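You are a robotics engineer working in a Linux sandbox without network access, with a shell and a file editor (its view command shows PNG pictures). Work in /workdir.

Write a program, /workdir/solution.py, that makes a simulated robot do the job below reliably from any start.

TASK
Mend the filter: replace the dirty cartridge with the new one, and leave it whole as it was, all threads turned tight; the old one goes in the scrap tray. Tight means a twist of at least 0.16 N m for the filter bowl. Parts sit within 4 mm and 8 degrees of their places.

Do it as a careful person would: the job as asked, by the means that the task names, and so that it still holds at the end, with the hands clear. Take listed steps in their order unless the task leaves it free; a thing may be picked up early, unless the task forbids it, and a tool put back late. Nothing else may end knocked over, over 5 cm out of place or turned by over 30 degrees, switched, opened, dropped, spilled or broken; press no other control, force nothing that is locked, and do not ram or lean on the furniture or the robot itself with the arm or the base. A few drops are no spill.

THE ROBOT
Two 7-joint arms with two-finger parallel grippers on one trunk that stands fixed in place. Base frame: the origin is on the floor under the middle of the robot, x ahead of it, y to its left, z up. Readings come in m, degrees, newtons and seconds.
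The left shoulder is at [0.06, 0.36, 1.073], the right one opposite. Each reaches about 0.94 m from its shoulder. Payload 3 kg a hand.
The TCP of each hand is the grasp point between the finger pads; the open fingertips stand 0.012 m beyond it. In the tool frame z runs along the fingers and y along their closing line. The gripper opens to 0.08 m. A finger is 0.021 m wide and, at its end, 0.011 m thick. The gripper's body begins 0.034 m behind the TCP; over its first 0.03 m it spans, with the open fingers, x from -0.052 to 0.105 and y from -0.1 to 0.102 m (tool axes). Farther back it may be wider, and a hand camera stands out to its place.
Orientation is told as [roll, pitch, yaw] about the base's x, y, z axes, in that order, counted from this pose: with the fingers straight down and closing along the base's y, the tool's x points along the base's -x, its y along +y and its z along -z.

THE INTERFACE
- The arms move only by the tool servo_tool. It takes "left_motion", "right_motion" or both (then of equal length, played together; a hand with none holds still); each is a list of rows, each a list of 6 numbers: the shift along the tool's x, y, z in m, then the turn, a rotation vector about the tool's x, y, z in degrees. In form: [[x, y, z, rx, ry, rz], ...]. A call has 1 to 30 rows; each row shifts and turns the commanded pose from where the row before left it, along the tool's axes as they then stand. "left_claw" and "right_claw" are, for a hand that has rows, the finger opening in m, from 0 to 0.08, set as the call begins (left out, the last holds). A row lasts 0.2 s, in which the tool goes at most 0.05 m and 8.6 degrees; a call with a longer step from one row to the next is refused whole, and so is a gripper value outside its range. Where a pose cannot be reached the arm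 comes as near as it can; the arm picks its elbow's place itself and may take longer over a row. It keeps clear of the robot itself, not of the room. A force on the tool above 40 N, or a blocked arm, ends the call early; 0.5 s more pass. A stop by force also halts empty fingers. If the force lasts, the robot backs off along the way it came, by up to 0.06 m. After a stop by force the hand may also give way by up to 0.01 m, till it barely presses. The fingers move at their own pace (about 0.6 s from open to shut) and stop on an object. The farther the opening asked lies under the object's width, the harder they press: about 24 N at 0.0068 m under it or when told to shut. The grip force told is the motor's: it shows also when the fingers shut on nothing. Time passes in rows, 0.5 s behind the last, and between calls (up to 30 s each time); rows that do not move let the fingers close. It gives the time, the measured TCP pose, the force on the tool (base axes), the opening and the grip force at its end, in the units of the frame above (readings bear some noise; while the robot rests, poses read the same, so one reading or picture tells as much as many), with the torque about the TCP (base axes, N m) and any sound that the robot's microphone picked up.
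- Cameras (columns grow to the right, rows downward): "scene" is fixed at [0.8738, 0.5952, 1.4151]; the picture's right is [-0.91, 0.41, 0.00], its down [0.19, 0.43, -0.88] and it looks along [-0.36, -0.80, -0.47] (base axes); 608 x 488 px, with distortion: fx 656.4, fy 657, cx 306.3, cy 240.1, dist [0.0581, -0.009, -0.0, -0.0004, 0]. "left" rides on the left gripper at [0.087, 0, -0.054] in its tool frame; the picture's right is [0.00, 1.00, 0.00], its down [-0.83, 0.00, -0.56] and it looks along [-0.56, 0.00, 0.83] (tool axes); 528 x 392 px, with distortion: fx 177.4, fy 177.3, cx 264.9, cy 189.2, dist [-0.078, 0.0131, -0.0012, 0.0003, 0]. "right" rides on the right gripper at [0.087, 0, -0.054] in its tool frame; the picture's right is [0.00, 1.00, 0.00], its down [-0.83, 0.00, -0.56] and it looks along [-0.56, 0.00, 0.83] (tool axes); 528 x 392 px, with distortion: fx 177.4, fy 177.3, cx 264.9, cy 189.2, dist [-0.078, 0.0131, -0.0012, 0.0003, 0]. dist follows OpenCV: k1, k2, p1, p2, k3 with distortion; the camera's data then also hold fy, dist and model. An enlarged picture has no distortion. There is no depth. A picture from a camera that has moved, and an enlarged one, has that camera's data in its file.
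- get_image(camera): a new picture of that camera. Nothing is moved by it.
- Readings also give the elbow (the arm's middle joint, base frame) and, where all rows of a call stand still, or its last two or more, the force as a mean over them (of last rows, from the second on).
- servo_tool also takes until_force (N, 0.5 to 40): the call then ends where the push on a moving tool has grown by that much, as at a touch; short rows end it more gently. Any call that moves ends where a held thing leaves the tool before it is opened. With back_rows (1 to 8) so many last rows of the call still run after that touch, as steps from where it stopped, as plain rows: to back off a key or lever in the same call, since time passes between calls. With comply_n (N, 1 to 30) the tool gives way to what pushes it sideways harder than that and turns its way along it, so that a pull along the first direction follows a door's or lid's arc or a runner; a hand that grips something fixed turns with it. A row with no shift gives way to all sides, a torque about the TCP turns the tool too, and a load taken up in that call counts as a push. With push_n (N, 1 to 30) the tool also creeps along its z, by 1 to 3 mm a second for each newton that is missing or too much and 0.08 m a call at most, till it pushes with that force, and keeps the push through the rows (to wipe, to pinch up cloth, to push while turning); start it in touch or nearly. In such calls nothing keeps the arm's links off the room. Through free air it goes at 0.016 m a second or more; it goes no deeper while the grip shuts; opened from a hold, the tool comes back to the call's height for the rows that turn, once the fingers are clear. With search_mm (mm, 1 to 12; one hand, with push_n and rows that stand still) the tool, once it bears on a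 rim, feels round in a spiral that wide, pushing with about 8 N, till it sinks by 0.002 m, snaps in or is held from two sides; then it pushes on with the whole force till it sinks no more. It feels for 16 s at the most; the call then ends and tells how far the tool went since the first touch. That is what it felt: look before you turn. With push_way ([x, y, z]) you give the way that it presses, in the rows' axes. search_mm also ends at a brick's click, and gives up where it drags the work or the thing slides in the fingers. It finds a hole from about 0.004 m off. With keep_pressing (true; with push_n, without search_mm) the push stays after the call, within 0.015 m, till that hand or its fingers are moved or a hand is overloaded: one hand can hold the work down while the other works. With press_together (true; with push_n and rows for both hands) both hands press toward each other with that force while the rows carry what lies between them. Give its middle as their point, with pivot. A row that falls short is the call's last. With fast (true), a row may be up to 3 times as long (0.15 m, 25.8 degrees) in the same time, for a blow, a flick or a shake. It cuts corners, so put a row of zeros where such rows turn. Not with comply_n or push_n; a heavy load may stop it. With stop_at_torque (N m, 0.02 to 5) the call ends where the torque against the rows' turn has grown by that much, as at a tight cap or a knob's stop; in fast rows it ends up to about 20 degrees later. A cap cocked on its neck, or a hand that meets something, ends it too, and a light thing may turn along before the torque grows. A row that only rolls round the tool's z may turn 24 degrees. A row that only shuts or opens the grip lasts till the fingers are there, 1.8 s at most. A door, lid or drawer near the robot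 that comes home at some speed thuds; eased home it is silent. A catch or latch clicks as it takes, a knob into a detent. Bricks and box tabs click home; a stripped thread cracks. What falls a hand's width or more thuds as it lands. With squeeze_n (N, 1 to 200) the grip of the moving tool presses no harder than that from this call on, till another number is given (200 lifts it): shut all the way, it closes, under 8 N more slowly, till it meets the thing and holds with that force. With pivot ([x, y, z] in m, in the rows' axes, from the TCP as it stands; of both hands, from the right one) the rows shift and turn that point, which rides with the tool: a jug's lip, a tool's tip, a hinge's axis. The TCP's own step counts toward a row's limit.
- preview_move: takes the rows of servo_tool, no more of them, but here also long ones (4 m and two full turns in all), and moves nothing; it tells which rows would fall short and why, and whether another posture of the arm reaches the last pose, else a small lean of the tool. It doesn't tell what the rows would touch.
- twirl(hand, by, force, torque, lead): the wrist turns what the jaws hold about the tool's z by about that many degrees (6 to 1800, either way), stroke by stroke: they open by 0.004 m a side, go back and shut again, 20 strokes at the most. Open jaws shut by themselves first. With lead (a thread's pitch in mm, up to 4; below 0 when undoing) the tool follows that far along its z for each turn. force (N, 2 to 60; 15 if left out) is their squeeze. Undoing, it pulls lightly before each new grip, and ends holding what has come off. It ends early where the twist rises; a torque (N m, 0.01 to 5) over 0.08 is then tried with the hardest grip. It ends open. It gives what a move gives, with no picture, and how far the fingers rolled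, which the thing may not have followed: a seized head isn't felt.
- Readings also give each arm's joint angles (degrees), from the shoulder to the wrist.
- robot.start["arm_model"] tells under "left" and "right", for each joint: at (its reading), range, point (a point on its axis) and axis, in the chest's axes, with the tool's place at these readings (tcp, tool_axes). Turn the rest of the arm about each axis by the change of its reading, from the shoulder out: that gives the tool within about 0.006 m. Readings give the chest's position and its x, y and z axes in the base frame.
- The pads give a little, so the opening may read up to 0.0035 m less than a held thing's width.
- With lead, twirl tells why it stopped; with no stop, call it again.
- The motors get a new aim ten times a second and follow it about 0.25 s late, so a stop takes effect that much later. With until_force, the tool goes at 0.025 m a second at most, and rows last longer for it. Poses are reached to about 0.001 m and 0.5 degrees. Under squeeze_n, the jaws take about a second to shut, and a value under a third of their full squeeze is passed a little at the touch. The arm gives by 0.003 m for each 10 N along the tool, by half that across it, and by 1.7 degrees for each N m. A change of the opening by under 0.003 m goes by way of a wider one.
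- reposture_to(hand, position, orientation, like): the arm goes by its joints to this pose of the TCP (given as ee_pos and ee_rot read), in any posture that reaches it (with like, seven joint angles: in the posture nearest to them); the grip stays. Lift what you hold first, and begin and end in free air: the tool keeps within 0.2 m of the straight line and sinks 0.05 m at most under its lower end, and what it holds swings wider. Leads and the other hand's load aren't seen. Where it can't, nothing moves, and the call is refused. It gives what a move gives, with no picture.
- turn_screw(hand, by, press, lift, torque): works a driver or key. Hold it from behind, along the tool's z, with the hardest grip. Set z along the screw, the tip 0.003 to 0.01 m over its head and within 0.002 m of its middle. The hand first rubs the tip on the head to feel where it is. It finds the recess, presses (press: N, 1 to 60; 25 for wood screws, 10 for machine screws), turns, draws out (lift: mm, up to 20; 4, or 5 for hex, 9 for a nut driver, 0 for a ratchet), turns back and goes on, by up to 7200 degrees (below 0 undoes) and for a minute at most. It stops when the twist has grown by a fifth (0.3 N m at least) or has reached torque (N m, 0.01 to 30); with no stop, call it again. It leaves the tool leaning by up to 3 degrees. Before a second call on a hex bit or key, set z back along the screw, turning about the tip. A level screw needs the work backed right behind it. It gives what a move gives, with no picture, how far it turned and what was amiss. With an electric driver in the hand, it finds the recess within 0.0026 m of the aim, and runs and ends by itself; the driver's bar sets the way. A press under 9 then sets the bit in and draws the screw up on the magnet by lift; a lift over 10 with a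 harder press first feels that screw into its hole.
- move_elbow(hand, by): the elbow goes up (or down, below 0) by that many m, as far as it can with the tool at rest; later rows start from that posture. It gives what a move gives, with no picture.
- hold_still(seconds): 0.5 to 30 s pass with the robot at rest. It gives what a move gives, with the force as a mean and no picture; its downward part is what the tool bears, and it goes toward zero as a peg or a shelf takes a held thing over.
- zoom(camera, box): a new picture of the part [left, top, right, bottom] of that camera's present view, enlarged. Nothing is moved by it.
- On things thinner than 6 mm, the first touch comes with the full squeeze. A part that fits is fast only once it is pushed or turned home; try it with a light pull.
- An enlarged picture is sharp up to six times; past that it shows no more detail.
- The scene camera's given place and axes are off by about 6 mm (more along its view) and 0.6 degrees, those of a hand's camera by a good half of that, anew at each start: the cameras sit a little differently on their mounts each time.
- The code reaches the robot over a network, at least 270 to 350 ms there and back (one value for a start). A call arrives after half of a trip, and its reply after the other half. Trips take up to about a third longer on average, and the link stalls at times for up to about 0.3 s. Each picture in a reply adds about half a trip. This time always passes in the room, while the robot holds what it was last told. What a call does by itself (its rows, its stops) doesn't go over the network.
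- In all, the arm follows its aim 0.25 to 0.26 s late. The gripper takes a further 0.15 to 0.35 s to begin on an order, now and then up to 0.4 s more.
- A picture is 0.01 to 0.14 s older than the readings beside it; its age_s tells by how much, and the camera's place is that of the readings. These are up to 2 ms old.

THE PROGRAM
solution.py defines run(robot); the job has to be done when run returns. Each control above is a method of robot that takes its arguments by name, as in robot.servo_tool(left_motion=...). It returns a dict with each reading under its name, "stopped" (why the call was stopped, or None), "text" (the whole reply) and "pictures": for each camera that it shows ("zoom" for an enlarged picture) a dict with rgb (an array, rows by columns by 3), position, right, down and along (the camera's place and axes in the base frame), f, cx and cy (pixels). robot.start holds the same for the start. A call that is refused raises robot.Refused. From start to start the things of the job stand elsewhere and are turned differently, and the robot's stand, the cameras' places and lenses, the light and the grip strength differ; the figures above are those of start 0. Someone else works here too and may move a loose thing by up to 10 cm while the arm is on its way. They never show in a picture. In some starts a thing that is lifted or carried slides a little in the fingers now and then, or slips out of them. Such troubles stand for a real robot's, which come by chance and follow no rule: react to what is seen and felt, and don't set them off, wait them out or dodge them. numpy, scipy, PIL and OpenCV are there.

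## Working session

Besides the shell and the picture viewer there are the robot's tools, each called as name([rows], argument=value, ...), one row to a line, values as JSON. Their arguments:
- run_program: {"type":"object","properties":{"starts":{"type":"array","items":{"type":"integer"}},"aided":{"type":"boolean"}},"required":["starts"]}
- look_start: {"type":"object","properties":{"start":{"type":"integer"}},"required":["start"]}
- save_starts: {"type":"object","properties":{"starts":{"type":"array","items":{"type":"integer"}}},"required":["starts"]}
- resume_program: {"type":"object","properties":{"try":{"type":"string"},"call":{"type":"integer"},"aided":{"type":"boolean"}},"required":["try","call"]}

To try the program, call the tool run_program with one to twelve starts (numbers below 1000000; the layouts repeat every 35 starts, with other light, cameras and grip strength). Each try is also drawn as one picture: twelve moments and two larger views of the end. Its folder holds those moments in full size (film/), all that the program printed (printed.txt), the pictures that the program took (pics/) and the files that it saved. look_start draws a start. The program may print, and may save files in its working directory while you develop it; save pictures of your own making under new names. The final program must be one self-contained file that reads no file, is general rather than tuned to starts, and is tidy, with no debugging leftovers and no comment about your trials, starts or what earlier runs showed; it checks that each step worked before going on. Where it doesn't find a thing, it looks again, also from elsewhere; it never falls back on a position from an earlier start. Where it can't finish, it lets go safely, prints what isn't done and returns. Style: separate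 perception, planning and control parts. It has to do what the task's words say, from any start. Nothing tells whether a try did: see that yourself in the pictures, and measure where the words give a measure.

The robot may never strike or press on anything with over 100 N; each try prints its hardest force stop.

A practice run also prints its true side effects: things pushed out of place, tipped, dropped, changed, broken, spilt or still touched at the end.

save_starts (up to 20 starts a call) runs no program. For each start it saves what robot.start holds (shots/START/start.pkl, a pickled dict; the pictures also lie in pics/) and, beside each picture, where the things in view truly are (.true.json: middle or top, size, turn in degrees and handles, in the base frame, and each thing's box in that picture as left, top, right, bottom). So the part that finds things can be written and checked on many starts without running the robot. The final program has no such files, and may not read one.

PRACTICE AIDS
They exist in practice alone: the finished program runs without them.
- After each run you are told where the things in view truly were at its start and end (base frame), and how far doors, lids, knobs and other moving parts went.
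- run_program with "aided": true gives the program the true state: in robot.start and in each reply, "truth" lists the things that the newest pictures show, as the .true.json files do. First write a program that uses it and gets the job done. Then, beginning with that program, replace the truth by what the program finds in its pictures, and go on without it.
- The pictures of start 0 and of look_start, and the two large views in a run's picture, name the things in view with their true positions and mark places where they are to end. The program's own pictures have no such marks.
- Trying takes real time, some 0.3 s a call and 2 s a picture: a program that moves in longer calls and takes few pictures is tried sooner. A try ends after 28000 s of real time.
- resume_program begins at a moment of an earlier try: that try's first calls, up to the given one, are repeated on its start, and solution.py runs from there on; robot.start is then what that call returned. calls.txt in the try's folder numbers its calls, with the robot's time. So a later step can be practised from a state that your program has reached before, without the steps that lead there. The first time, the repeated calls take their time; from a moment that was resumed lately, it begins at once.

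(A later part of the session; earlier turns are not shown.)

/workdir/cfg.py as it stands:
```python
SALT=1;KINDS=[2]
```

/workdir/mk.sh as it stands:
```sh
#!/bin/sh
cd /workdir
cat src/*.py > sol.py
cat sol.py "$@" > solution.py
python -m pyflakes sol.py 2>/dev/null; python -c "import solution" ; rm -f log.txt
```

```bash
cd /workdir; cat src/a_head.py src/c_plan.py
```

```text
"""Replace the filter's dirty cartridge with the new one.

The file has four parts: perception (pictures to poses), planning (poses to hand poses),
control (hand poses to robot calls) and the job, which strings them together and checks each step.
Lengths are in metres, angles in degrees, and places are in the robot's base frame.
"""
from collections import namedtuple
from dataclasses import dataclass, replace
from functools import cached_property
from heapq import heappop, heappush
from itertools import islice, product

import cv2
import numpy as np
from scipy import ndimage
from scipy.spatial import cKDTree
from scipy.spatial.transform import Rotation

UP = np.array([0.0, 0.0, 1.0])
CORNERS = np.array(list(product((-1, 1), repeat=3)))


def dot(a, b):
    return np.sum(a * b, axis=-1)


def length(v):
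    return np.linalg.norm(v, axis=-1)


def unit(v):
    return v / np.maximum(length(v), 1e-9)[..., None]


def apart(a, b):
    """Distance between places as seen from above."""
    return length((np.asarray(a) - b)[..., :2])


def at_height(place, z):
    return np.array([place[0], place[1], z])


def heading(degrees):
    """Level unit vectors at the given angles from the base's x."""
    angle = np.radians(degrees)
    return np.stack([np.cos(angle), np.sin(angle), np.zeros_like(angle)], axis=-1)


def bearing(v):
    return np.degrees(np.arctan2(v[1], v[0]))


def wrap(degrees):
    return (degrees + 180) % 360 - 180


def turn(vector):
    """The matrix of a rotation vector."""
    return Rotation.from_rotvec(vector, degrees=True).as_matrix()


def swing(a, b):
    """The rotation vector of the shortest turn from one direction to another; from down to up, about x."""
    normal = np.cross(a, b)
    about = unit(normal) if length(normal) > 1e-6 else heading(0.0)
    return about * np.degrees(np.arctan2(length(normal), a @ b))


def lattice(middle, reach, step):
    """Evenly spaced points in a box about a middle, indexed by x, y and z."""
    ticks = [np.arange(-round(half / step), round(half / step) + 1) * step for half in reach]
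    return middle + np.stack(np.meshgrid(*ticks, indexing="ij"), axis=-1)


class Setback(Exception):
    """A step didn't work out. The job looks again and goes on from what it sees."""


class Failure(Exception):
    """The job can't go on."""


# ======================================================================================
# Planning
# ======================================================================================

TOOL_DOWN = np.diag([-1.0, 1.0, -1.0])
SHOULDERS = {"left": np.array([0.06, 0.36, 1.073]), "right": np.array([0.06, -0.36, 1.073])}
WRIST_BACK, WRIST_ASIDE = 0.207, 0.088   # from the TCP to the wrist: along the tool, and across it
ARM_SPAN = 0.705                         # from the shoulder to the wrist, a little short of straight
YAW_SPAN = 135                           # the roll that the last joint has to spare either way
MOST_LEAN = 50
GRASP_LEANS = (0, 6, -6, 14, -14, 22, -22, 32, -32, 42, -42)
WIDEST = 0.08                            # opening of the fingers
FINGER_GAP = 0.009                       # between a part and each of the fingers opened for it
TRAVEL_HEIGHT = 0.135                    # of the TCP over the table, about
MARGIN = 0.020                           # kept under a carried part, which may slide in the fingers
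ROCKING = 22                             # let go this far from resting, a part rocks into place
FINGERTIP = 0.012                        # how far the fingers reach beyond the TCP
DRAG = 0.030                             # of a cornered part; one that rolls follows by half of that
CRAMPED = 20                             # the cost of a hand pose that all but touches something

# The tilts at which a part may be let go, each with its handicap.
STANDING = {0: 0, ROCKING / 2: 2, ROCKING: 4}
LYING = {90 + sign * tilt: handicap for tilt, handicap in STANDING.items() for sign in (1, -1)}
RATHER_STANDING = {**STANDING, **{tilt: 30 + handicap for tilt, handicap in LYING.items()}, 180: 90}

# A way to take a part or to put it down. Of its `sequels`, which are hand poses, one has to follow.
Option = namedtuple("Option", "handicap hand opening sequels", defaults=((),))
Spot = namedtuple("Spot", "place handicap", defaults=(0,))


@dataclass(frozen=True)
class HandPose:
    """A place of the TCP, the yaw of the upright hand, and a level rotation vector that then leans it."""
    position: np.ndarray
    yaw: float
    lean: np.ndarray

    @cached_property
    def axes(self):
        return turn(self.lean) @ turn(self.yaw * UP) @ TOOL_DOWN

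    def at(self, z):
        return replace(self, position=at_height(self.position, z))

    def shifted(self, by):
        return replace(self, position=self.position + by)

    def backed(self, by):
        return self.shifted(-by * self.axes[:, 2])

    def to_tool(self, pose):
        return replace(pose, centre=(pose.centre - self.position) @ self.axes, axis=pose.axis @ self.axes)

    def to_base(self, pose):
        return replace(pose, centre=self.position + self.axes @ pose.centre, axis=self.axes @ pose.axis)


def upright(position, yaw):
    return HandPose(position, yaw, np.zeros(3))


def middle_yaw(side, position):
    """The yaw at which the last joint is in the middle of its range."""
    return bearing(position - SHOULDERS[side]) + (45 if side == "right" else -45)


def hand_pose(side, position, axes):
    lean, middle = swing(-UP, axes[:, 2]), middle_yaw(side, position)
    return HandPose(position, middle + wrap(bearing(-turn(-lean) @ axes[:, 0]) - middle), lean)


def is_usable(side, hand):
    return abs(hand.yaw - middle_yaw(side, hand.position)) <= YAW_SPAN and length(hand.lean) <= MOST_LEAN


def rows_between(start, end, step, angle):
    """Rows for servo_tool that lead straight from one hand pose to another."""
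    turning = abs(end.yaw - start.yaw) + length(end.lean - start.lean)
    count = int(np.ceil(max(length(end.position - start.position) / step, turning / angle, 1)))
    poses = [HandPose(start.position + share * (end.position - start.position),
                      start.yaw + share * (end.yaw - start.yaw), start.lean + share * (end.lean - start.lean))
             for share in np.linspace(0, 1, count + 1)]
    return [[*map(float, (after.position - before.position) @ before.axes),
             *map(float, Rotation.from_matrix(before.axes.T @ after.axes).as_rotvec(degrees=True))]
            for before, after in zip(poses, poses[1:])]


def rows_through(poses, step, angle):
    return [row for start, end in zip(poses, poses[1:]) for row in rows_between(start, end, step, angle)]


def wrist_place(side, hand):
    along = hand.axes[:, 2]
    back = hand.position - WRIST_BACK * along
    return back + WRIST_ASIDE * unit(np.cross(along, np.cross(SHOULDERS[side] - back, along)))


def stretch(side, hand):
    """How much farther the wrist is from the shoulder than it should go; below 0 is in easy reach."""
    return length(wrist_place(side, hand) - SHOULDERS[side]) - ARM_SPAN


def outward(side, position):
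    """The rotation vector, per degree, that points the fingers away from the shoulder."""
    return unit(np.cross(position - SHOULDERS[side], UP))


def leant_to_reach(side, position, yaw):
    """The hand at a place, with the least outward lean that gets it there."""
    hands = [HandPose(position, yaw, angle * outward(side, position)) for angle in range(0, 31, 3)]
    return next((hand for hand in hands if stretch(side, hand) <= 0), hands[-1])


def drawn_in(side, hand):
    """The hand, moved toward its shoulder until it is in easy reach."""
    return hand.shifted(max(stretch(side, hand) + 0.01, 0) * unit((SHOULDERS[side] - hand.position) * [1, 1, 0]))


def choose_side(places):
    """The arm that has to stretch least to get to all of the places."""
    return min(SHOULDERS, key=lambda side: max(stretch(side, upright(place, 0)) for place in places))


def hand_boxes(opening):
    """Low and high corners, in tool axes, of boxes that enclose the hand and the way its fingers close."""
    shut, jaw = opening / 2 - FINGER_GAP, opening / 2
    return np.array([[[-0.0105, shut, -0.008], [0.0105, jaw + 0.015, FINGERTIP]],   # fingertips
                     [[-0.0105, -jaw - 0.015, -0.008], [0.0105, -shut, FINGERTIP]],
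                     [[-0.012, shut, -0.034], [0.012, jaw + 0.027, -0.008]],        # roots of the fingers
                     [[-0.012, -jaw - 0.027, -0.034], [0.012, -shut, -0.008]],
                     [[-0.035, -0.102, -0.16], [0.035, 0.102, -0.034]],             # body
                     [[-0.052, -0.022, -0.115], [0.110, 0.022, -0.045]],            # camera and its mount
                     [[-0.060, -0.060, -0.27], [0.060, 0.060, -0.10]]])             # neck


def overhang(hand, opening, load=None):
    """How far below the TCP the hand reaches, with its load: a shape and its pose in tool axes."""
    boxes, rise = hand_boxes(opening), hand.axes[2]
    lowest = np.minimum(boxes[:, 0] * rise, boxes[:, 1] * rise).sum(axis=1).min()
    if load:
        part = hand.to_base(load[1])
        lowest = min(lowest, part.centre[2] - part.extent(load[0])[2] - hand.position[2])
    return -lowest


def cylinder_points(pose, radius, size):
    ring = heading(np.arange(0, 360, 20))[:, :2] @ np.linalg.svd(pose.axis[None])[2][1:]
    disc = np.vstack([radius * ring, radius / 2 * ring[::2]])
    return (pose.centre + np.linspace(-size / 2, size / 2, 7)[:, None, None] * pose.axis + disc).reshape(-1, 3)


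def filter_points(foot, hose_bearing):
    """Points on top of the filter's block, hoses, tabs, neck and peg."""
    tops = [lattice(height * UP, (along, across, 0), 0.006).reshape(-1, 3)
            for along, across, height in ((0.030, 0.030, 0.030), (0.066, 0.006, 0.023), (0.012, 0.048, 0.007))]
    return foot + np.vstack([np.vstack(tops) @ turn(hose_bearing * UP).T,
                             cylinder_points(Pose(0.034 * UP, UP), 0.022, 0.008)[-27:],
                             cylinder_points(Pose(PEG_HEIGHT / 2 * UP, UP), 0.007, PEG_HEIGHT)[::2]])


def tray_points(tray):
    along = np.linspace(-1, 1, 17)
    edges = [np.stack([along, np.full_like(along, end)], axis=1) for end in (-1, 1)]
    rim = np.vstack(edges + [edge[:, ::-1] for edge in edges]) * tray.half @ tray.axes
    return tray.centre + rim + (TRAY_HEIGHT - TRAY_FLOOR) * UP


def in_tray(tray, pose, margin=0.01):
    if not (tray and pose):
        return False
    offset = pose.centre - tray.centre
    return bool(np.all(abs(tray.axes @ offset) < tray.half - margin) and offset[2] < 0.035)


class Scene:
    """What an arm has to keep clear of: the table, the known things on it and the clutter about them."""

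    def __init__(self, side, table, things, tray, failed):
        """`things` are shapes with their poses; `failed` are hand poses that didn't work out."""
        self.side, self.table, self.tray, self.failed = side, table, tray, failed
        solids = [cylinder_points(pose, shape.radius, shape.length) for shape, pose in things]
        solids += [filter_points(table.foot, table.hose_bearing())] + ([tray_points(tray)] if tray else [])
        self.solids = np.vstack(solids)
        clutter = table.clutter()
        self.clutter = clutter[(apart(clutter, table.foot) > 0.075) & ~self.over_tray(clutter)]

    def over_tray(self, places):
        if not self.tray:
            return np.zeros(len(places), bool)
        return np.all(abs((places - self.tray.centre) @ self.tray.axes.T) < self.tray.half + 0.015, axis=1)

    def ceiling(self):
        return self.solids[:, 2].max()

    def cost(self, hand, opening):
        """How unwelcome a hand pose is, by what it comes close to; infinite where it can't be."""
        floor = self.table.foot[2]
        stretched = max(stretch(self.side, hand), stretch(self.side, hand.at(floor + TRAVEL_HEIGHT)), 0)
        if hand.position[2] - overhang(hand, opening) < floor + 0.002 or stretched > 0.012:
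            return np.inf
        boxes = hand_boxes(opening)

        def gaps(points):
            local = ((points - hand.position) @ hand.axes)[:, None]
            return length(np.maximum(np.maximum(boxes[:, 0] - local, local - boxes[:, 1]), 0))

        distance = apart(self.clutter, hand.position)
        clutter = self.clutter[(distance > CARTRIDGE.radius + 0.008) & (distance < 0.25)]
        fingers = np.sum(gaps(clutter + 0.02 * UP)[:, :2] < 0.006)
        body = np.sum(gaps(clutter + 0.075 * UP)[:, 4:].min(axis=1) < 0.012)
        solids = gaps(np.vstack([self.solids, self.solids - 0.012 * UP])).min(axis=1)
        low_wrist = max(floor + 0.15 - wrist_place(self.side, hand)[2], 0)
        failures = sum(apart(hand.position, other.position) < 0.02 and np.trace(hand.axes.T @ other.axes) > 2.7
                       for other in self.failed)
        return (30 * max(1 - solids.min() / 0.012, 0) ** 3 + 5 * np.sqrt(np.sum(solids == 0))
                + 0.5 * fingers + 0.03 * body + 200 * low_wrist + 300 * stretched + 15 * failures)

    def ranked(self, options, yaw):
        """Yields the possible options, best first; among equals, those closest to a yaw."""
        queue = sorted((option.handicap + 0.1 * length(option.hand.lean) + 0.01 * abs(option.hand.yaw - yaw),
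                        False, index) for index, option in enumerate(options))
        while queue:
            cost, complete, index = heappop(queue)
            option = options[index]
            if complete:
                yield option
            elif np.isfinite(more := self.cost(option.hand, option.opening)):
                later = min((min(self.cost(hand, option.opening), 25) for hand in option.sequels), default=0)
                heappush(queue, (cost + more + later, True, index))

    def free_spots(self, near, count=20):
        """Roomy spots not far from a place, away from the filter, the table's edge and the limit of reach."""
        room = self.table.room()
        cells, inland, room = (grid[room > 0.03] for grid in (self.table.cells, self.table.inland(), room))
        room = np.minimum(room, cKDTree(self.solids[:, :2]).query(cells[:, :2])[0])
        distance = apart(cells, SHOULDERS[self.side])
        cost = (150 * np.maximum(0.075 - room, 0) + 150 * np.maximum(0.125 - apart(cells, self.table.foot), 0)
                + 240 * np.maximum(0.14 - inland, 0) + 90 * np.maximum(distance - 0.72, 0) + 30 * apart(cells, near))
        cost[(room < 0.035) | (distance > WRIST_ASIDE + ARM_SPAN - 0.01) | self.over_tray(cells)] = np.inf
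        spots = []
        while len(spots) < count and np.isfinite(cost).any():
            spots.append(Spot(cells[cost.argmin()], cost.min()))
            cost[apart(cells, spots[-1].place) < 0.03] = np.inf
        return spots

    def is_cramped(self, options, yaw):
        """Whether even the best of some options all but touches something."""
        best = next(self.ranked(options, yaw), None)
        return best is None or self.cost(best.hand, best.opening) > CRAMPED

    def way_out(self, shape, pose):
        """The level direction in which a lying part gains room and comes to where it can be taken."""
        things = cKDTree(np.vstack([self.solids, self.clutter])[:, :2])
        body = cylinder_points(pose, shape.radius, shape.length)

        def cost(way):
            path = body + np.linspace(0.2, 1, 5)[:, None, None] * DRAG * way
            goal = at_height(pose.centre + 2 * DRAG * way, self.table.foot[2])
            taking = [self.cost(hand, 2 * (shape.radius + FINGER_GAP))
                      for hand in righting_grasps(self.side, shape, goal, pose.axis)]
            crowding = np.mean(2 / (things.query(path[..., :2])[0] + 0.002))
            return crowding + min([CRAMPED, *taking]) + 300 * max(apart(goal, SHOULDERS[self.side]) - 0.78, 0)

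        return min(heading(np.arange(0, 360, 15)), key=cost)


def grip_on(shape, hand, pose):
    """A part's pose in tool axes. A cartridge's top is whichever end is nearer to the palm."""
    grip = hand.to_tool(pose)
    return replace(grip, axis=-grip.axis) if shape is CARTRIDGE and grip.axis[2] > 0 else grip


def width_in(shape, grip):
    """The part's size between the fingers."""
    return shape.length if abs(grip.axis[1]) > 0.7 else 2 * shape.radius


def opening_for(shape, grip):
    return width_in(shape, grip) + 2 * FINGER_GAP


def hand_for(shape, grip, spot, yaw, tilt=0.0):
    """The hand pose that rests a held part on a spot at a tilt."""
    righting = swing(upright(spot, yaw).axes @ grip.axis, UP)
    hand = HandPose(np.zeros(3), yaw, righting - tilt * unit(righting))
    part = hand.to_base(grip)
    return hand.shifted(spot + part.extent(shape)[2] * UP - part.centre)


def can_put_down(shape, grip, tilt):
    """Whether the hand stays off the table when it rests a held part on it at a tilt."""
    hand = hand_for(shape, grip, np.zeros(3), 0, tilt)
    return length(hand.lean) <= MOST_LEAN - 4 and hand.position[2] > overhang(hand, opening_for(shape, grip)) + 0.004


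def resting_axis(pose):
    """A part's axis, made truly upright or level where it is nearly so."""
    if abs(pose.axis[2]) > 0.975:
        return np.sign(pose.axis[2]) * UP
    return unit(pose.axis * [1, 1, 0]) if abs(pose.axis[2]) < 0.15 else pose.axis


def hand_along(side, position, closing, along):
    return hand_pose(side, position, np.column_stack([np.cross(closing, along), closing, along]))


def holds(shape, axis):
    """Yields closing lines on a part, each with how far toward its top and how far short of its axis
    the TCP may lie. Taken by its ends, the open bowl has to be held at its rim."""
    level = unit(np.cross(axis, UP + [1e-6, 0, 0]))
    for angle in range(0, 360, 15):
        yield turn(angle * axis) @ level, (-0.012, -0.005, 0.005, 0.012), (0, 0.004, 0.008)
    for end in (1, -1):
        yield end * axis, (0,), (0.016, 0.020) if shape is BOWL else (0, 0.004, 0.008)


def grasps(side, shape, pose, to_stand):
    """Ways to take a part. With `to_stand`, those come first from which it can be put down a quarter
    turn nearer to upright."""
    pose = replace(pose, axis=resting_axis(pose))
    next_tilt = ROCKING + (90 if pose.tilt > 135 else 0)
    options = []
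    for (closing, offsets, backs), lean in product(holds(shape, pose.axis), GRASP_LEANS):
        if abs(closing[2]) > 0.52:
            continue
        hand = hand_along(side, pose.centre, closing, turn(lean * closing) @ unit(closing[2] * closing - UP))
        if not is_usable(side, hand):
            continue
        central = grip_on(shape, hand, pose)
        for offset, back in product(offsets, backs):
            grip = replace(central, centre=back * UP - offset * central.axis)
            if grip.extent(shape)[2] - grip.centre[2] > 0.031:
                continue
            handicap = 400 * abs(offset - 0.005) + 600 * (back - backs[0]) + 4 * abs(grip.axis[1])
            if to_stand and pose.tilt > ROCKING and not can_put_down(shape, grip, next_tilt):
                handicap += 20
            options.append(Option(handicap, hand.shifted(-hand.axes @ grip.centre), opening_for(shape, grip)))
    return options


def righting_grasps(side, shape, place, axis):
    """The plainest ways to take a part that lies on a place so that it can then be stood up."""
    level = unit(axis * [1, 1, 0])
    hands = [hand_along(side, place + (shape.radius + 0.005) * UP + 0.008 * top, way * np.cross(top, UP),
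                        unit(-UP - 0.6 * top))
             for top in ((level, -level) if shape is CARTRIDGE else (level,)) for way in (1, -1)]
    return [hand for hand in hands if is_usable(side, hand)]


def presses(side, shape, pose, way):
    """Ways to set the shut fingertips on a lying part so that they stay on it while it is drawn a way."""
    rolling = way - (way @ pose.axis) * pose.axis
    place = pose.centre + (shape.radius + FINGERTIP) * UP - DRAG / 4 * rolling
    hands = [leant_to_reach(side, place, middle_yaw(side, place) + yaw) for yaw in range(-120, 121, 15)]
    return [Option(0, hand, 0.0, (hand.shifted(DRAG * way),)) for hand in hands]


def placements(side, shape, grip, spots, first_yaw, tilts, to_stand):
    """Ways to put a held part down, or nearly so where the fingertips would touch down first.
    With `to_stand`, a part left lying needs room to be taken again."""
    options, opening = [], opening_for(shape, grip)
    for spot, yaw, tilt in product(spots, first_yaw + np.arange(-270, 271, 15), tilts):
        if abs(yaw - middle_yaw(side, spot.place)) <= YAW_SPAN:
            hand = hand_for(shape, grip, spot.place, yaw, tilt)
            short = max(spot.place[2] + overhang(hand, opening) + 0.0025 - hand.position[2], 0)
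            if length(hand.lean) <= MOST_LEAN and short < 0.007:
                again = to_stand and tilt in LYING
                sequels = righting_grasps(side, shape, spot.place, hand.axes @ grip.axis) if again else ()
                handicap = tilts[tilt] + spot.handicap + 6000 * short
                options.append(Option(handicap, hand.shifted(short * UP), opening, sequels))
    return options
```

```bash
cd /workdir; cat src/d_ctl.py; sed -n 1,300p src/e_job.py
```

```text
# ======================================================================================
# Control
# ======================================================================================

STILL = [[0.0] * 6]
MOST_ROWS = 30


class Arm:
    """One arm with its gripper. Moves start from the measured pose."""

    def __init__(self, robot, side):
        self.robot, self.side = robot, side
        self.least_opening = None   # below this, the fingers have lost what they held
        self.read(robot.start)

    def read(self, reply):
        self.position = np.array(reply[self.side + "_ee_pos"], float)
        self.axes = Rotation.from_euler("xyz", reply[self.side + "_ee_rot"], degrees=True).as_matrix() @ TOOL_DOWN
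        self.opening = reply[self.side + "_opening"]
        self.twist = reply[self.side + "_ft_torque"][2]
        self.pose = hand_pose(self.side, self.position, self.axes)

    def play(self, rows, opening=None, **options):
        """Runs rows, and tells whether a stop that was asked for cut them short."""
        for first in range(0, len(rows), MOST_ROWS):
            call = {self.side + "_motion": rows[first:first + MOST_ROWS], **options}
            if opening is not None:
                call[self.side + "_claw"] = opening
            reply = self.robot.servo_tool(**call)
            self.read(reply)
            if self.least_opening and self.opening < self.least_opening:
                self.least_opening = None
                raise Setback("the part slipped out of the fingers")
            if reply["stopped"]:
                if "asked" not in reply["stopped"]:
                    raise Setback(reply["stopped"])
                return True
        return False

    def can_follow(self, waypoints):
        rows = rows_through([self.pose, *waypoints], 0.5, 45)
        try:
            return "fall short" not in self.robot.preview_move(**{self.side + "_motion": rows})["text"]
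        except self.robot.Refused:
            return False

    def head_for(self, target, opening=None):
        """Moves as near to a pose as the arm gets."""
        step = 0.02 if self.least_opening else 0.035
        self.play(rows_between(self.pose, target, step, 8), opening)

    def move(self, target, opening=None):
        self.head_for(target, opening)
        if length(self.position - target.position) > 0.015:
            raise Setback("the arm fell short of its aim")

    def settle(self, target):
        """Moves to a pose and trims what the joints' friction leaves over."""
        self.move(target)
        for _ in range(3):
            miss = target.position - self.position
            if length(miss[:2]) < 0.0006 and abs(miss[2]) < 0.0015:
                return
            self.move(self.pose.shifted(0.7 * miss))

    def feel(self, waypoints, force, step=0.003):
        """Moves gently through poses, and tells whether a touch stopped it."""
        return self.play(rows_through([self.pose, *waypoints], step, 8), until_force=force)

    def feel_down(self, depth, force, step=0.003):
        return self.feel([self.pose.shifted(-depth * UP)], force, step)

    def pull_free(self):
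        """Pulls lightly at the held part and tells whether it follows; if not, eases off again."""
        start = self.pose
        if not self.feel([start.shifted(0.008 * UP)], 6, 0.002) and self.position[2] > start.position[2] + 0.004:
            return True
        self.move(start)
        return False

    def open(self, opening):
        self.least_opening = None
        self.play(STILL, opening)

    def close_on(self, width):
        self.play(STILL, 0.0)
        if not width - 0.007 < self.opening < width + 0.0004:
            raise Setback("the fingers didn't close on the part alone")
        self.least_opening = width / 2

    def screw(self, degrees, pitch, **options):
        """Rolls the hand clockwise, as seen from behind it, along a thread."""
        count = int(np.ceil(abs(degrees) / 8))
        return self.play([[0, 0, pitch * degrees / 360 / count, 0, 0, degrees / count]] * count, **options)

    def steady_twist(self):
        """The torque about the vertical, as the mean of a few readings."""
        readings = []
        for _ in range(4):
            self.read(self.robot.hold_still(seconds=0.5))
            readings.append(self.twist)
        return np.mean(readings)


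# ======================================================================================
# The job
# ======================================================================================

PITCH = 0.002        # of the bowl's thread
THREAD = 720         # from where it takes hold to tight
STROKE = 185         # one turn of the wrist
MOST_STROKES = 8
TIGHT_TWIST = 0.24   # N m; half as much again as the task asks
MOST_STEPS = 30
MOST_SETBACKS = 12
APPROACH = 0.035     # the last part of the way to a grasp, which goes along the fingers


@dataclass(eq=False)
class Part:
    name: str
    shape: Shape
    pose: Pose = None          # where it was last seen; None if it can't be found
    has_fallen: bool = False   # out of the fingers, and hasn't been taken up since


class Job:
    def __init__(self, robot):
        self.robot = robot
        self.arms = {side: Arm(robot, side) for side in SHOULDERS}
        self.bowl = Part("bowl", BOWL)
        self.old = Part("dirty cartridge", CARTRIDGE)
        self.new = Part("new cartridge", CARTRIDGE)
        self.arm = self.camera = self.table = self.tray = self.seat = None
        self.held = self.grip = None
        self.thread = "tight"   # or "loose", or "jammed"
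        self.screwed = 0        # how far the bowl has been turned on since it was last undone
        self.setbacks = 0
        self.bad_grasps, self.bad_placements = [], []   # hand poses that ended in a setback or got nowhere

    # ---- what is known

    @property
    def parts(self):
        return self.bowl, self.old, self.new

    @property
    def foot(self):
        return self.seat.centre - SEAT_HEIGHT * UP

    def scene(self, without=None):
        things = [(part.shape, part.pose) for part in self.parts if part.pose and part not in (without, self.held)]
        failed = self.bad_placements if self.held else self.bad_grasps
        return Scene(self.arm.side, self.table, things, self.tray, failed)

    def is_seated(self, part):
        """Whether a cartridge is over the peg, or the bowl over the neck, screwed down or not."""
        rise = 0.012 if part is self.bowl else 0.006
        return bool(part.pose and apart(part.pose.centre, self.seat.centre) < 0.007 and part.pose.tilt < 12
                    and -0.009 < part.pose.centre[2] - self.seat.centre[2] < rise)

    def is_certain(self, part):
        return is_plain(part.pose) or self.is_seated(part)

    def is_scrapped(self):
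        return in_tray(self.tray, self.old.pose)

    def is_cornered(self, part, to_stand):
        """Whether a part lies on the table where the fingers don't get round it."""
        if not is_lying(part.pose) or in_tray(self.tray, part.pose, margin=0):
            return False
        misses = sum(apart(hand.position, part.pose.centre) < 0.03 for hand in self.bad_grasps)
        options = grasps(self.arm.side, part.shape, part.pose, to_stand)
        return misses >= 2 or self.scene(without=part).is_cramped(options, self.arm.pose.yaw)

    def needs_retaking(self, part):
        """A part that fell into its place is set down again by hand, as long as there are tries to spare."""
        return part.has_fallen and self.setbacks < MOST_SETBACKS / 2

    def left_to_do(self):
        if self.seat is None or self.table is None:
            return ["finding the filter, and all that follows"]
        done = {"dirty cartridge into the scrap tray": self.is_scrapped(),
                "new cartridge into the filter": self.is_seated(self.new),
                "bowl on and tight": self.is_seated(self.bowl) and self.thread == "tight"}
        return [name for name, is_done in done.items() if not is_done]

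    # ---- looking

    def park(self, arm):
        shoulder = SHOULDERS[arm.side]
        arm.head_for(upright(shoulder + [0.34, np.sign(shoulder[1]) * 0.09, 0.13], 0))

    def first_looks(self):
        """Yields cameras that may see the work: the fixed one, then each hand's from several places."""
        fixed = Camera(self.robot, "scene")
        yield fixed
        for arm in self.arms.values():
            self.park(arm)
        yield fixed
        for side, arm in self.arms.items():
            camera, shoulder = Camera(self.robot, side, arm), SHOULDERS[side]
            for ahead, inward in ((0.55, 0.33), (0.42, 0.33), (0.5, 0.1)):
                arm.head_for(upright(shoulder + [ahead, -np.sign(shoulder[1]) * inward, 0.08], 0))
                yield camera
            self.park(arm)

    def find_filter(self):
        """Finds the closed filter roughly, and the new cartridge if it shows."""
        middle = sum(SHOULDERS.values()) / 2 + [0.6, 0, 0]
        stances = [(UP, lattice(middle - drop * UP, (0.42, 0.5, 0), 0.003)) for drop in np.arange(0.05, 0.36, 0.05)]
        for camera in self.first_looks():
            for guess in camera.guesses(CLOSED_FILTER, [stances]):
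                seen = camera.confirm(CLOSED_FILTER, guess, 0.006)
                if seen and seen.tilt < 10:
                    self.camera = camera
                    self.old.pose = self.bowl.pose = self.seat = replace(seen, axis=UP)
                    self.new.pose = self.search(self.new)
                    return
        raise Failure("the filter is nowhere to be seen")

    def choose_arm(self):
        places = [self.foot + 0.2 * UP] + ([self.new.pose.centre] if self.new.pose else [])
        self.arm = self.arms[choose_side(places)]
        for arm in self.arms.values():
            if arm is not self.arm:
                self.park(arm)
        self.camera = Camera(self.robot, self.arm.side, self.arm)

    def calibrate(self):
        """Looks at the filter from several sides, for its exact place and the hand camera's error."""
        side, sightings = self.arm.side, []
        middle, reach = middle_yaw(side, self.seat.centre), 0.022
        expected = self.seat
        self.arm.head_for(drawn_in(side, upright(self.foot + 0.2 * UP, self.arm.pose.yaw)))
        for yaw, lean in ((100, 10), (45, 28), (0, 0), (-45, 28), (-90, 0), (-60, 14), (20, 14), (75, 0)):
            hand = HandPose(expected.centre, middle + yaw, lean * outward(side, expected.centre))
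            self.arm.head_for(drawn_in(side, hand.backed(0.075 if sightings else 0.095)))
            seen = self.camera.confirm(CLOSED_FILTER, expected, reach)
            if seen:
                sightings.append((self.arm.axes, seen.centre))
                shift, centre, miss = camera_shift(sightings)
                expected, reach = Pose(centre, UP), 0.014
                if len(sightings) >= 5 and miss < 0.0015:
                    self.camera.shift = shift
                    self.old.pose = self.bowl.pose = self.seat = expected
                    self.table = TableMap(self.foot)
                    return
                if len(sightings) >= 5:
                    del sightings[np.argmax([length(place + axes @ shift - centre) for axes, place in sightings])]
        raise Failure("the hand's camera doesn't see the filter plainly")

    def overviews(self):
        """Takes the hand to one high viewpoint after another, and maps the table from each."""
        side = self.arm.side
        ahead = middle_yaw(side, self.foot)
        for back, aside, yaw in ((0.10, 0, 0), (0.02, 0, ahead), (0.02, 0, ahead + np.sign(ahead) * 100),
                                 (0.02, 0, ahead - np.sign(ahead) * 100), (0.2, 0.1, 0), (0.2, -0.1, 0)):
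            viewpoint = leant_to_reach(side, self.foot + [-back, aside, 0.21], yaw)
            self.rise(viewpoint)
            self.arm.head_for(viewpoint, WIDEST)
            view = self.camera.whole()
            self.table.add(view, self.camera.clear_rows())
            yield view

    def confirm(self, part, expected, reach):
        """The part's pose if it is within reach of the expected one, else None."""
        offset = expected.centre - self.seat.centre
        filled = part is self.bowl and length(offset[:2]) < 0.015 and offset[2] < 0.04
        return self.camera.confirm(FILLED_BOWL if filled else part.shape, expected, reach)

    def may_rest(self, part, pose):
        """Whether a pose is on the table or not far above it, and for a cartridge, clear of the other parts."""
        bottom = pose.centre[2] - pose.extent(part.shape)[2] - self.foot[2]
        others = [other for other in self.parts if part not in (other, self.bowl) and self.is_certain(other)]
        return -0.012 < bottom < 0.09 and all(
            length(pose.centre - other.pose.centre) > other.shape.radius + 0.01 for other in others)

    def which_cartridge(self, pose):
        """Tells the cartridge in the latest picture by its pleats, or by where the other one is."""
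        brown = pleats_are_brown(self.camera.latest, pose)
        if brown or self.is_certain(self.new):
            return self.old
        return self.new if brown is False or self.is_certain(self.old) else None

    def search(self, part):
        """Looks for a part anywhere in view, standing or fallen."""
        best = None
        for guess in self.camera.guesses(part.shape, resting_stances(part.shape, self.foot)):
            pose = self.may_rest(part, guess) and self.confirm(part, guess, 0.006)
            if not (pose and self.may_rest(part, pose)):
                continue
            if part is self.bowl:
                other_way = mirrored(BOWL, pose)
                best = best_of(best, pose, self.may_rest(part, other_way) and self.confirm(part, other_way, 0.004))
            elif self.which_cartridge(pose) is part:
                best = best_of(best, pose)
            if is_plain(best):
                break
        return best if best and best.support >= FAIR_SUPPORT else None

    def review(self, parts, least_views=1):
        """Looks from on high until the tray and these parts are plainly seen, or no viewpoint is left."""
        expected, tray = {part: part.pose for part in parts}, None
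        for part in parts:
            part.pose = None
        for views, view in enumerate(self.overviews(), 1):
            if not (tray and tray.whole):
                tray = find_tray(view, self.foot) or tray
            for part in parts:
                if expected[part] and not is_plain(part.pose):
                    part.pose = best_of(part.pose, self.confirm(part, expected[part], 0.014))
            for part in parts:
                if not is_plain(part.pose):
                    part.pose = best_of(part.pose, self.search(part))
            if views >= least_views and tray and all(is_plain(part.pose) for part in parts):
                break
        self.tray = tray

    def check_grip(self):
        """Measures how the held part sits in the fingers, in which it may have slid down."""
        expected = self.arm.pose.to_base(self.grip)
        if expected.tilt < 30:
            slid = replace(expected, centre=expected.centre - 0.010 * UP)
            seen = self.confirm(self.held, slid, (0.006, 0.006, 0.016))
            if seen:
                self.grip = grip_on(self.held.shape, self.arm.pose, seen)

    # ---- moving and handling

    def clear_height(self, *hands):
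        """The TCP's height at which the hand and its load pass over everything in these postures."""
        load = self.held and (self.held.shape, self.grip)
        return self.scene().ceiling() + MARGIN + max(overhang(hand, WIDEST, load) for hand in hands)

    def rise(self, target=None):
        """Goes straight up until the way to a target is clear, allowing for a load that has slid."""
        for _ in range(3):
            here = self.arm.pose
            height = self.clear_height(here, target or here)
            if here.position[2] > height - 0.004:
                return
            top = here.at(height)
            self.arm.move(top if self.arm.can_follow([top]) else drawn_in(self.arm.side, top))
            if self.held:
                self.check_grip()

    def travel(self, target, opening=None):
        """Takes the hand over a pose, or to it if it is high enough."""
        self.rise(target)
        self.arm.move(target.at(max(target.position[2], self.clear_height(self.arm.pose, target))), opening)

    def choose(self, options, without=None):
        """The best option that the arm can travel to."""
        here = self.arm.pose
        for option in islice(self.scene(without).ranked(options, here.yaw), 20):
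            height = self.clear_height(here, option.hand)
            if self.arm.can_follow([here.at(height), option.hand.at(height), option.hand]):
                return option
        raise Setback("no pose of the hand fits there")

    def hover(self, part, to_stand):
        """Brings the open hand over a part, following it if it has moved, and gives the pose to take it in."""
        for _ in range(4):
            expected = part.pose
            grasp = self.choose(grasps(self.arm.side, part.shape, expected, to_stand), without=part)
            self.travel(grasp.hand.backed(APPROACH), grasp.opening)
            part.pose = self.confirm(part, expected, 0.016)
            if not part.pose:
                self.bad_grasps.append(grasp.hand)
                raise Setback(f"the {part.name} doesn't show where it was")
            moved = part.pose.centre - expected.centre
            if abs(resting_axis(part.pose) @ resting_axis(expected)) > 0.995 and length(moved) < 0.006:
                return grasp.hand.shifted(moved)
        raise Setback(f"the {part.name} doesn't keep still")

    def lower_to(self, hand):
        """Lowers the open hand from over a grasp to it, last along the fingers."""
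        before = hand.backed(APPROACH)
        self.arm.settle(before.at(self.arm.position[2]))
        if self.arm.feel([before, hand], force=6, step=0.005):
            raise Setback("the hand met something on its way down")

    def close_on(self, part):
        self.arm.close_on(width_in(part.shape, self.arm.pose.to_tool(part.pose)))
        grip = grip_on(part.shape, self.arm.pose, part.pose)
        self.held, self.grip = part, replace(grip, centre=grip.centre * [1, 0, 1])
        part.has_fallen = False

    def let_go(self):
        part, self.held = self.held, None
        part.pose = self.arm.pose.to_base(self.grip)
        self.arm.open(opening_for(part.shape, self.grip))

    def draw_out(self, part):
        """Draws a cornered part toward the open under the shut fingertips, and looks where it has got to."""
        self.bad_grasps.clear()
        way = self.scene(without=part).way_out(part.shape, part.pose)
        hand = self.choose(presses(self.arm.side, part.shape, part.pose, way), without=part).hand
        self.travel(hand, 0.0)
        self.arm.settle(hand.shifted(0.02 * UP))
        if self.arm.feel_down(0.025, force=3):
            pressed = self.arm.pose.shifted(-0.0015 * UP)
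            self.arm.feel([pressed, pressed.shifted(DRAG * way)], force=12)
```

```bash
cd /workdir; sed -n 300,600p src/e_job.py; cat drop.py dbg.py
```

```text
            self.arm.feel([pressed, pressed.shifted(DRAG * way)], force=12)
        self.review([part])
        if not part.pose:
            raise Setback(f"the {part.name} has rolled out of sight")

    def pick(self, part, to_stand=True):
        """Goes down to a part, looks that it is between the fingers, and lifts it."""
        for _ in range(4):
            if self.is_cornered(part, to_stand):
                self.draw_out(part)
        hand = self.hover(part, to_stand)
        self.bad_grasps.append(hand)
        self.lower_to(hand)
        seen = self.confirm(part, part.pose, 0.008)
        if is_plain(seen) and apart(seen.centre, part.pose.centre) > 0.002:
            hand, part.pose = hand.shifted((seen.centre - part.pose.centre) * [1, 1, 0]), seen
        self.arm.settle(hand)
        self.close_on(part)
        if not self.arm.pull_free():
            raise Setback(f"the {part.name} is stuck")
        self.bad_grasps.pop()
        self.rise()

    def go_over(self, spots, tilts, to_stand=False):
        """Carries the held part over the best of some spots, and gives the pose that rests it there."""
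        options = placements(self.arm.side, self.held.shape, self.grip, spots, self.arm.pose.yaw, tilts, to_stand)
        hand = self.choose(options).hand
        self.travel(hand)
        return hand

    def set_down(self, hand):
        """Lowers the held part from over a placement until it rests, lets go, and looks how it stays."""
        part = self.held
        self.bad_placements.append(hand)
        self.arm.move(hand.shifted(0.03 * UP))
        if not self.arm.feel_down(0.042, force=4):
            raise Setback(f"nothing bore the {part.name}")
        self.bad_placements.pop()
        self.let_go()
        self.rise()
        self.expect(part, part.pose)

    def expect(self, part, pose):
        """Looks whether a part has come to rest as meant, and where it is if not."""
        seen = self.confirm(part, pose, 0.012)
        part.pose = seen or pose
        if not seen or abs(seen.axis @ pose.axis) < 0.99:
            self.review([part])

    def put_aside(self):
        """Puts the held part on a free spot of the table, as upright as the grip allows."""
        part = self.held
        hand = self.go_over(self.scene().free_spots(self.arm.position), RATHER_STANDING, to_stand=True)
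        self.set_down(hand)
        if part.pose and part.pose.tilt > ROCKING:
            self.bad_placements.append(hand)

    def align(self, hand, bottom):
        """Holds the part upright over the filter's axis with its lower end at a height."""
        part, spot = self.held, at_height(self.foot, bottom)
        for _ in range(5):
            self.check_grip()
            pose = self.arm.pose.to_base(self.grip)
            lower_end = pose.centre - part.shape.length / 2 * pose.axis
            if apart(lower_end, spot) < 0.001 and abs(lower_end[2] - bottom) < 0.004 and pose.tilt < 2:
                return
            self.arm.settle(hand_for(part.shape, self.grip, spot, hand.yaw))
        if apart(lower_end, spot) > 0.003:
            raise Setback(f"the {part.name} won't line up with the filter")

    def lower_onto_filter(self, force):
        """Lowers the held part until it rests, and tells how far above its place that is."""
        over = self.arm.pose.to_base(self.grip).centre[2] - self.seat.centre[2]
        if not self.arm.feel_down(over + 0.012, force, step=0.002):
            raise Setback(f"the {self.held.name} didn't come to rest on the filter")
        self.check_grip()
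        return self.arm.pose.to_base(self.grip).centre[2] - self.seat.centre[2]

    def grip_bowl(self, yaw):
        """Takes hold of the bowl where it sits on the neck, ready for a stroke."""
        self.bowl.pose = Pose(at_height(self.foot, self.bowl.pose.centre[2]), UP)
        hand = upright(self.bowl.pose.centre + 0.005 * UP, yaw)
        if length(self.arm.position - hand.position) > 0.005:
            self.travel(hand, WIDEST)
            self.lower_to(hand)
        self.arm.settle(hand)
        self.close_on(self.bowl)

    # ---- the steps

    def take_off_bowl(self):
        start = middle_yaw(self.arm.side, self.foot) - STROKE / 2
        for _ in range(MOST_STROKES):
            self.grip_bowl(start)
            self.thread, self.screwed = "loose", 0
            if self.arm.screw(-STROKE, PITCH, stop_at_torque=0.8):
                self.rock_loose()
            if self.arm.pull_free():
                self.rise()
                self.put_aside()
                return
            self.let_go()
        raise Failure("the bowl doesn't come off")

    def rock_loose(self):
        """Frees a bowl that binds at the start of its thread, by turning it in a little and back."""
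        self.arm.screw(20, PITCH, stop_at_torque=0.15)
        if self.arm.screw(-45, PITCH, stop_at_torque=0.8):
            raise Failure("the bowl is seized")

    def move_aside(self, part):
        """Takes a part that has fallen or is in the way to a free spot, and turns it toward upright."""
        self.pick(part)
        self.put_aside()

    def scrap_old(self):
        self.pick(self.old, to_stand=False)
        for _ in range(3):
            hand = self.go_over([Spot(self.tray.centre)], {**STANDING, **LYING})
            expected, self.tray = self.tray, find_tray(self.camera.whole(), self.foot)
            if not self.tray:
                break
            if apart(self.tray.centre, expected.centre) < 0.015:
                self.set_down(hand)
                return
        raise Setback("the tray is no longer where it was")

    def seat_new(self):
        self.pick(self.new)
        hand = self.go_over([Spot(self.seat.centre - CARTRIDGE.length / 2 * UP)], {0: 0})
        for _ in range(3):
            self.align(hand, self.foot[2] + PEG_HEIGHT + 0.008)
            if self.lower_onto_filter(force=7) < 0.010:
                self.let_go()
                self.rise()
                self.expect(self.new, self.seat)
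                return
            self.arm.move(self.arm.pose.shifted(0.015 * UP))
        raise Setback("the new cartridge doesn't go over the peg")

    def put_on_bowl(self):
        self.pick(self.bowl)
        hand = self.go_over([Spot(self.seat.centre - BOWL.length / 2 * UP)], {0: 0})
        self.align(hand, self.seat.centre[2] + CARTRIDGE.length / 2 + 0.008)
        for _ in range(3):
            self.align(hand, self.foot[2] + PEG_HEIGHT - 0.004)
            if self.lower_onto_filter(force=5) < 0.0065 or not self.arm.pull_free():
                self.let_go()
                self.rise()
                self.expect(self.bowl, self.bowl.pose)
                self.expect(self.new, self.seat)
                return
        raise Setback("the bowl doesn't go over the neck")

    def tighten_bowl(self):
        start = middle_yaw(self.arm.side, self.foot) + STROKE / 2
        for _ in range(MOST_STROKES):
            self.grip_bowl(start)
            snug = self.arm.screw(STROKE, PITCH, stop_at_torque=0.15)
            self.screwed += start - self.arm.pose.yaw
            cocked = snug and self.screwed < THREAD - STROKE
            tight = snug and not cocked and self.draw_up()
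            self.let_go()
            if tight or cocked:
                break
        self.thread = "tight" if tight else "jammed"
        self.rise()
        self.expect(self.bowl, self.seat)

    def draw_up(self):
        """Turns the snug bowl on in small steps, and tells whether it got tight."""
        for _ in range(12):
            self.arm.screw(2.5, PITCH)
            if self.arm.steady_twist() >= TIGHT_TWIST:
                return True
        return False

    # ---- the order of the steps

    def next_step(self):
        """The step that is due by what has been seen, or None if none is."""
        for part in (self.bowl, self.new):
            if not part.pose:
                raise Failure(f"the {part.name} can't be found")
        if self.old.pose and not self.tray:
            raise Failure("the scrap tray can't be found")
        if self.is_seated(self.bowl):
            if self.is_seated(self.old) or not self.is_seated(self.new) or self.thread == "jammed":
                return self.take_off_bowl
        elif (self.bowl.pose.tilt > ROCKING or apart(self.bowl.pose.centre, self.foot) < 0.05
              or in_tray(self.tray, self.bowl.pose)):
            return lambda: self.move_aside(self.bowl)
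        if self.old.pose and (not self.is_scrapped() or self.needs_retaking(self.old)):
            return self.scrap_old
        if not self.is_seated(self.new) or self.needs_retaking(self.new):
            return self.seat_new if self.new.pose.tilt <= ROCKING else lambda: self.move_aside(self.new)
        if not self.is_seated(self.bowl):
            return self.put_on_bowl
        return None if self.thread == "tight" else self.tighten_bowl

    def make_safe(self):
        """Puts down what the hand holds, and takes the hand up out of the way."""
        if self.held and not self.arm.least_opening:
            self.held.has_fallen = True
            self.held.pose, self.held = self.arm.pose.to_base(self.grip), None
        if self.held and not self.arm.pull_free():
            self.let_go()
        if self.held:
            self.rise()
            self.put_aside()
        else:
            self.arm.open(min(self.arm.opening + 0.006, WIDEST))
        self.rise()

    def work(self):
        self.find_filter()
        self.choose_arm()
        self.calibrate()
        self.review([self.new], least_views=3)
        reviewed = False
        for _ in range(MOST_STEPS):
            try:
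                step = self.next_step()
                if step:
                    reviewed = False
                    step()
                    continue
                if reviewed:
                    return
                self.review(self.parts)
                reviewed = True
            except Setback as setback:
                print(f"Setback: {setback}.")
                self.setbacks += 1
                if self.setbacks > MOST_SETBACKS:
                    break
                self.recover()
        raise Failure("the job isn't getting anywhere")

    def recover(self):
        for _ in range(3):
            try:
                self.make_safe()
                self.review(self.parts)
                return
            except Setback as setback:
                print(f"Setback: {setback}.")
        raise Failure("the hand can't get clear")

    def give_up(self):
        """Leaves what the hand holds on a free spot, or failing that on whatever is under it."""
        try:
            self.make_safe()
        except Setback:
            if self.held and self.arm.least_opening:
                self.arm.feel_down(self.arm.position[2] - self.foot[2], force=4)
                self.let_go()
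            self.make_safe()


def run(robot):
    job = Job(robot)
    try:
        job.work()
    except (Setback, Failure, robot.Refused) as trouble:
        print(f"Stopped: {trouble}.")
        if job.table:
            try:
                job.give_up()
            except (Setback, robot.Refused) as further:
                print(f"Stopped: {further}.")
    undone = job.left_to_do()
    print("Not done: " + "; ".join(undone) + "." if undone else "The filter is mended.")

# ---------------- practice harness: drop the carried part on purpose
class _Drop:
    def __init__(s,job):
        st=job.robot.start;s.rng=np.random.default_rng([int(abs(st['left_ee_pos'][0])*1e4),int(abs(st['right_ee_pos'][1])*1e4),int(st['pictures']['scene']['rgb'][:9,:9].sum()),SALT])
        s.lift=int(s.rng.choice(LIFTS));s.n=0;s.done=False
_ji2=Job.__init__
def _ji3(s,r): _ji2(s,r);s._d=_Drop(s)
Job.__init__=_ji3
_tv=Job.travel
def _travel(s,target,opening=None):
    d=s._d
    if s.held and not d.done and s.held is [s.bowl,s.old,s.new,s.bowl][d.lift] and (d.lift!=3 or s.is_seated(s.new)):
        d.done=True;s.rise(target);h=s.arm.pose;u=d.rng.choice([0,1,d.rng.random(),d.rng.random()])
        pos=h.position+u*(at_height(target.position,h.position[2])-h.position)
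        lean=d.rng.uniform(4,MAXLEAN)*unit(outward(s.arm.side,pos)*d.rng.uniform(-0.3,1)+heading(np.array(d.rng.uniform(0,360)))*0.8)
        hand=HandPose(pos+0.01*UP,h.yaw,lean)
        if not s.arm.can_follow([hand]): hand=leant_to_reach(s.arm.side,pos,h.yaw)
        s.arm.move(hand);_log('DROP',s.held.name,_f(hand),u)
        s.arm.least_opening=None;s.arm.play(STILL*4,0.08);s.arm.play(STILL,0.0)
        raise Setback('dropped on purpose')
    return _tv(s,target,opening)
Job.travel=_travel


# ---------------- debugging wrapper
import builtins, time, functools, pickle
_LOG=open('log.txt','w');_T={};_CLK=[0,0];_DATA=[]
def _log(*a): builtins.print(f'[{_CLK[1]} {_CLK[0]:.0f}]',*a,file=_LOG,flush=True)
def print(*a): _log('PRINT',*a); builtins.print(*a)
def _f(x):
    if isinstance(x,Pose): return f'P({(x.centre*1000).round(1)} tilt {x.tilt:.1f} hd {bearing(x.axis):.0f} s {x.support:.2f})'
    if isinstance(x,HandPose): return f'H({(x.position*1000).round(1)} yaw {x.yaw:.0f} lean {x.lean[:2].round(1)})'
    if isinstance(x,Shape): return 'CART' if x is CARTRIDGE else 'BOWL' if x is BOWL else 'FULL' if x is FILLED_BOWL else 'FILT'
    if isinstance(x,Option): return f'O({x.handicap:.1f} {_f(x.hand)} {x.opening:.3f})'
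    if isinstance(x,Spot): return f'S({x.place[:2].round(3)} {x.handicap:.1f})'
    if isinstance(x,Part): return x.name
    if isinstance(x,Tray): return f'Tray({x.centre.round(3)} {x.half.round(3)} {x.whole})'
    if isinstance(x,np.ndarray): return str(x.round(4)) if x.size<10 else 'arr'
    if isinstance(x,(list,tuple)): return '['+(','.join(_f(y) for y in x) if len(x)<6 else f'..{len(x)}')+']'
    if isinstance(x,(float,np.floating)): return f'{x:.4f}'
    if isinstance(x,(int,str,bool,np.bool_)) or x is None: return str(x)
    return type(x).__name__
def _tr():
    return ' '.join(f"{n[:6]}{np.round(np.array(_T[n]['centre'])*1000).astype(int)}t{_T[n]['tilt']}y{_T[n]['yaw']:.0f}" for n in ('filter bowl','dirty cartridge','cartridge') if n in _T)
def _wrap(owner,name,pre=False,truth=False):
    fn=getattr(owner,name) if owner else globals()[name]
    @functools.wraps(fn)
    def w(*a,**k):
        args=' '.join(_f(x) for x in (a[1:] if owner else a))
        if pre:_log('>>',name,args,_tr() if truth else '')
        r=fn(*a,**k)
        if not pre:_log('  ',name,args,'->',_f(r),_tr() if truth else '', (_f(a[0].pose)+f' op {a[0].opening}') if owner is Arm else '')
        return r
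    if owner:setattr(owner,name,w)
    else:globals()[name]=w
for _n in 'move_aside take_off_bowl scrap_old seat_new put_on_bowl tighten_bowl review make_safe calibrate put_aside'.split(): _wrap(Job,_n,True,True)
for _n in 'choose lower_onto_filter search'.split(): _wrap(Job,_n)
for _n in 'settle feel pull_free close_on screw steady_twist'.split(): _wrap(Arm,_n)
_wrap(None,'match_near',truth=True)
for _n in 'find_tray pleats_are_brown'.split(): _wrap(None,_n)
_cs=camera_shift
def camera_shift(s):
    r=_cs(s);_log('   camera_shift',_f(r));return r
_wrap(Scene,'free_spots');_wrap(Job,'draw_out',True,True);_wrap(Scene,'way_out')
class _Spy:
    def __init__(s,r): s._r=r;s.start=r.start;s.Refused=r.Refused;s._note(r.start)
    def _note(s,r):
        _CLK[0]=r.get('clock',_CLK[0])
        for t in r.get('truth',[]):
            if 'centre' in t:_T[t['name']]=t
    def __getattr__(s,n):
        def f(**k):
            r=getattr(s._r,n)(**k);_CLK[1]+=1;s._note(r)
            e=[l for l in r['text'].split('\n') if l and not l.startswith(('left_','right_','chest','clock')) and 'allow' not in l and 'as much as was asked' not in l and 'has an f' not in l and 'every row is in' not in l]
            if e and n not in('zoom','get_image'):_log('     TEXT',n,str(e)[:260])
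            return r
        return f
_mn=match_near
def match_near(view,shape,expected,reach):
    r=_mn(view,shape,expected,reach)
    _DATA.append(dict(call=_CLK[1],pic=view._pic,eye=view.eye,shape=_f(shape),expected=(expected.centre,expected.axis),reach=reach,result=r and (r.centre,r.axis,r.support),truth={k:dict(v) for k,v in _T.items()}))
    return r
_vi=View.__init__
def _vinit(s,picture,eye): _vi(s,picture,eye);s._pic=picture
View.__init__=_vinit
_cv=Camera._view
def _cview(s,reply,key):
    v=_cv(s,reply,key);d=length(v.eye-s._carrier()[1]@s.shift-v._pic['position'])
    if d>0.0035:_log('     CREEP',round(d*1000,1))
    return v
Camera._view=_cview
_run=run;_JOB=[]
_ji=Job.__init__
def _jinit(s,r): _ji(s,r);_JOB.append(s)
Job.__init__=_jinit
def run(robot):
    try: _run(_Spy(robot))
    finally:
        _log('END',_tr());pickle.dump(_DATA,open('fits.pkl','wb'))
        if _JOB and _JOB[0].table:
            t=_JOB[0].table;_log('hose',t.hose_bearing());pickle.dump(t.__dict__,open('table.pkl','wb'));cv2.imwrite('tablemap.png',cv2.resize((t.bare*230).astype(np.uint8)[::-1,::-1],None,fx=3,fy=3,interpolation=0))
```

```bash
cd /workdir; mkdir -p v/src_044; cp src/*.py v/src_044/; echo 'SALT=6;LIFTS=[0,0,1,1,2,2,2,3,3];MAXLEAN=22' > cfg.py; ./mk.sh dbg.py cfg.py drop.py; cat cl.sh
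```

```text
#!/bin/sh
# cl.sh RUN : short log of the recovery
sed -n "/${2:-DROP}/,\$p" runs/$1/log.txt | grep "DROP\|STAGED\|PRINT\|choose\|way_out\| feel \|>> draw_out\|>> move_aside\|>> seat_new\|>> put_on" | sed 's/filter\[[^]]*\]t[0-9]*y[-0-9]* dirty \[[^]]*\]t[0-9]*y[-0-9]*//; s/  */ /g; s/feel \[.*\] -> /feel /; s/ op 0.*//; s/choose \[[^]]*\] -> O/choose/' | sed '/>> put_on/,$d' | cut -c1-170
```

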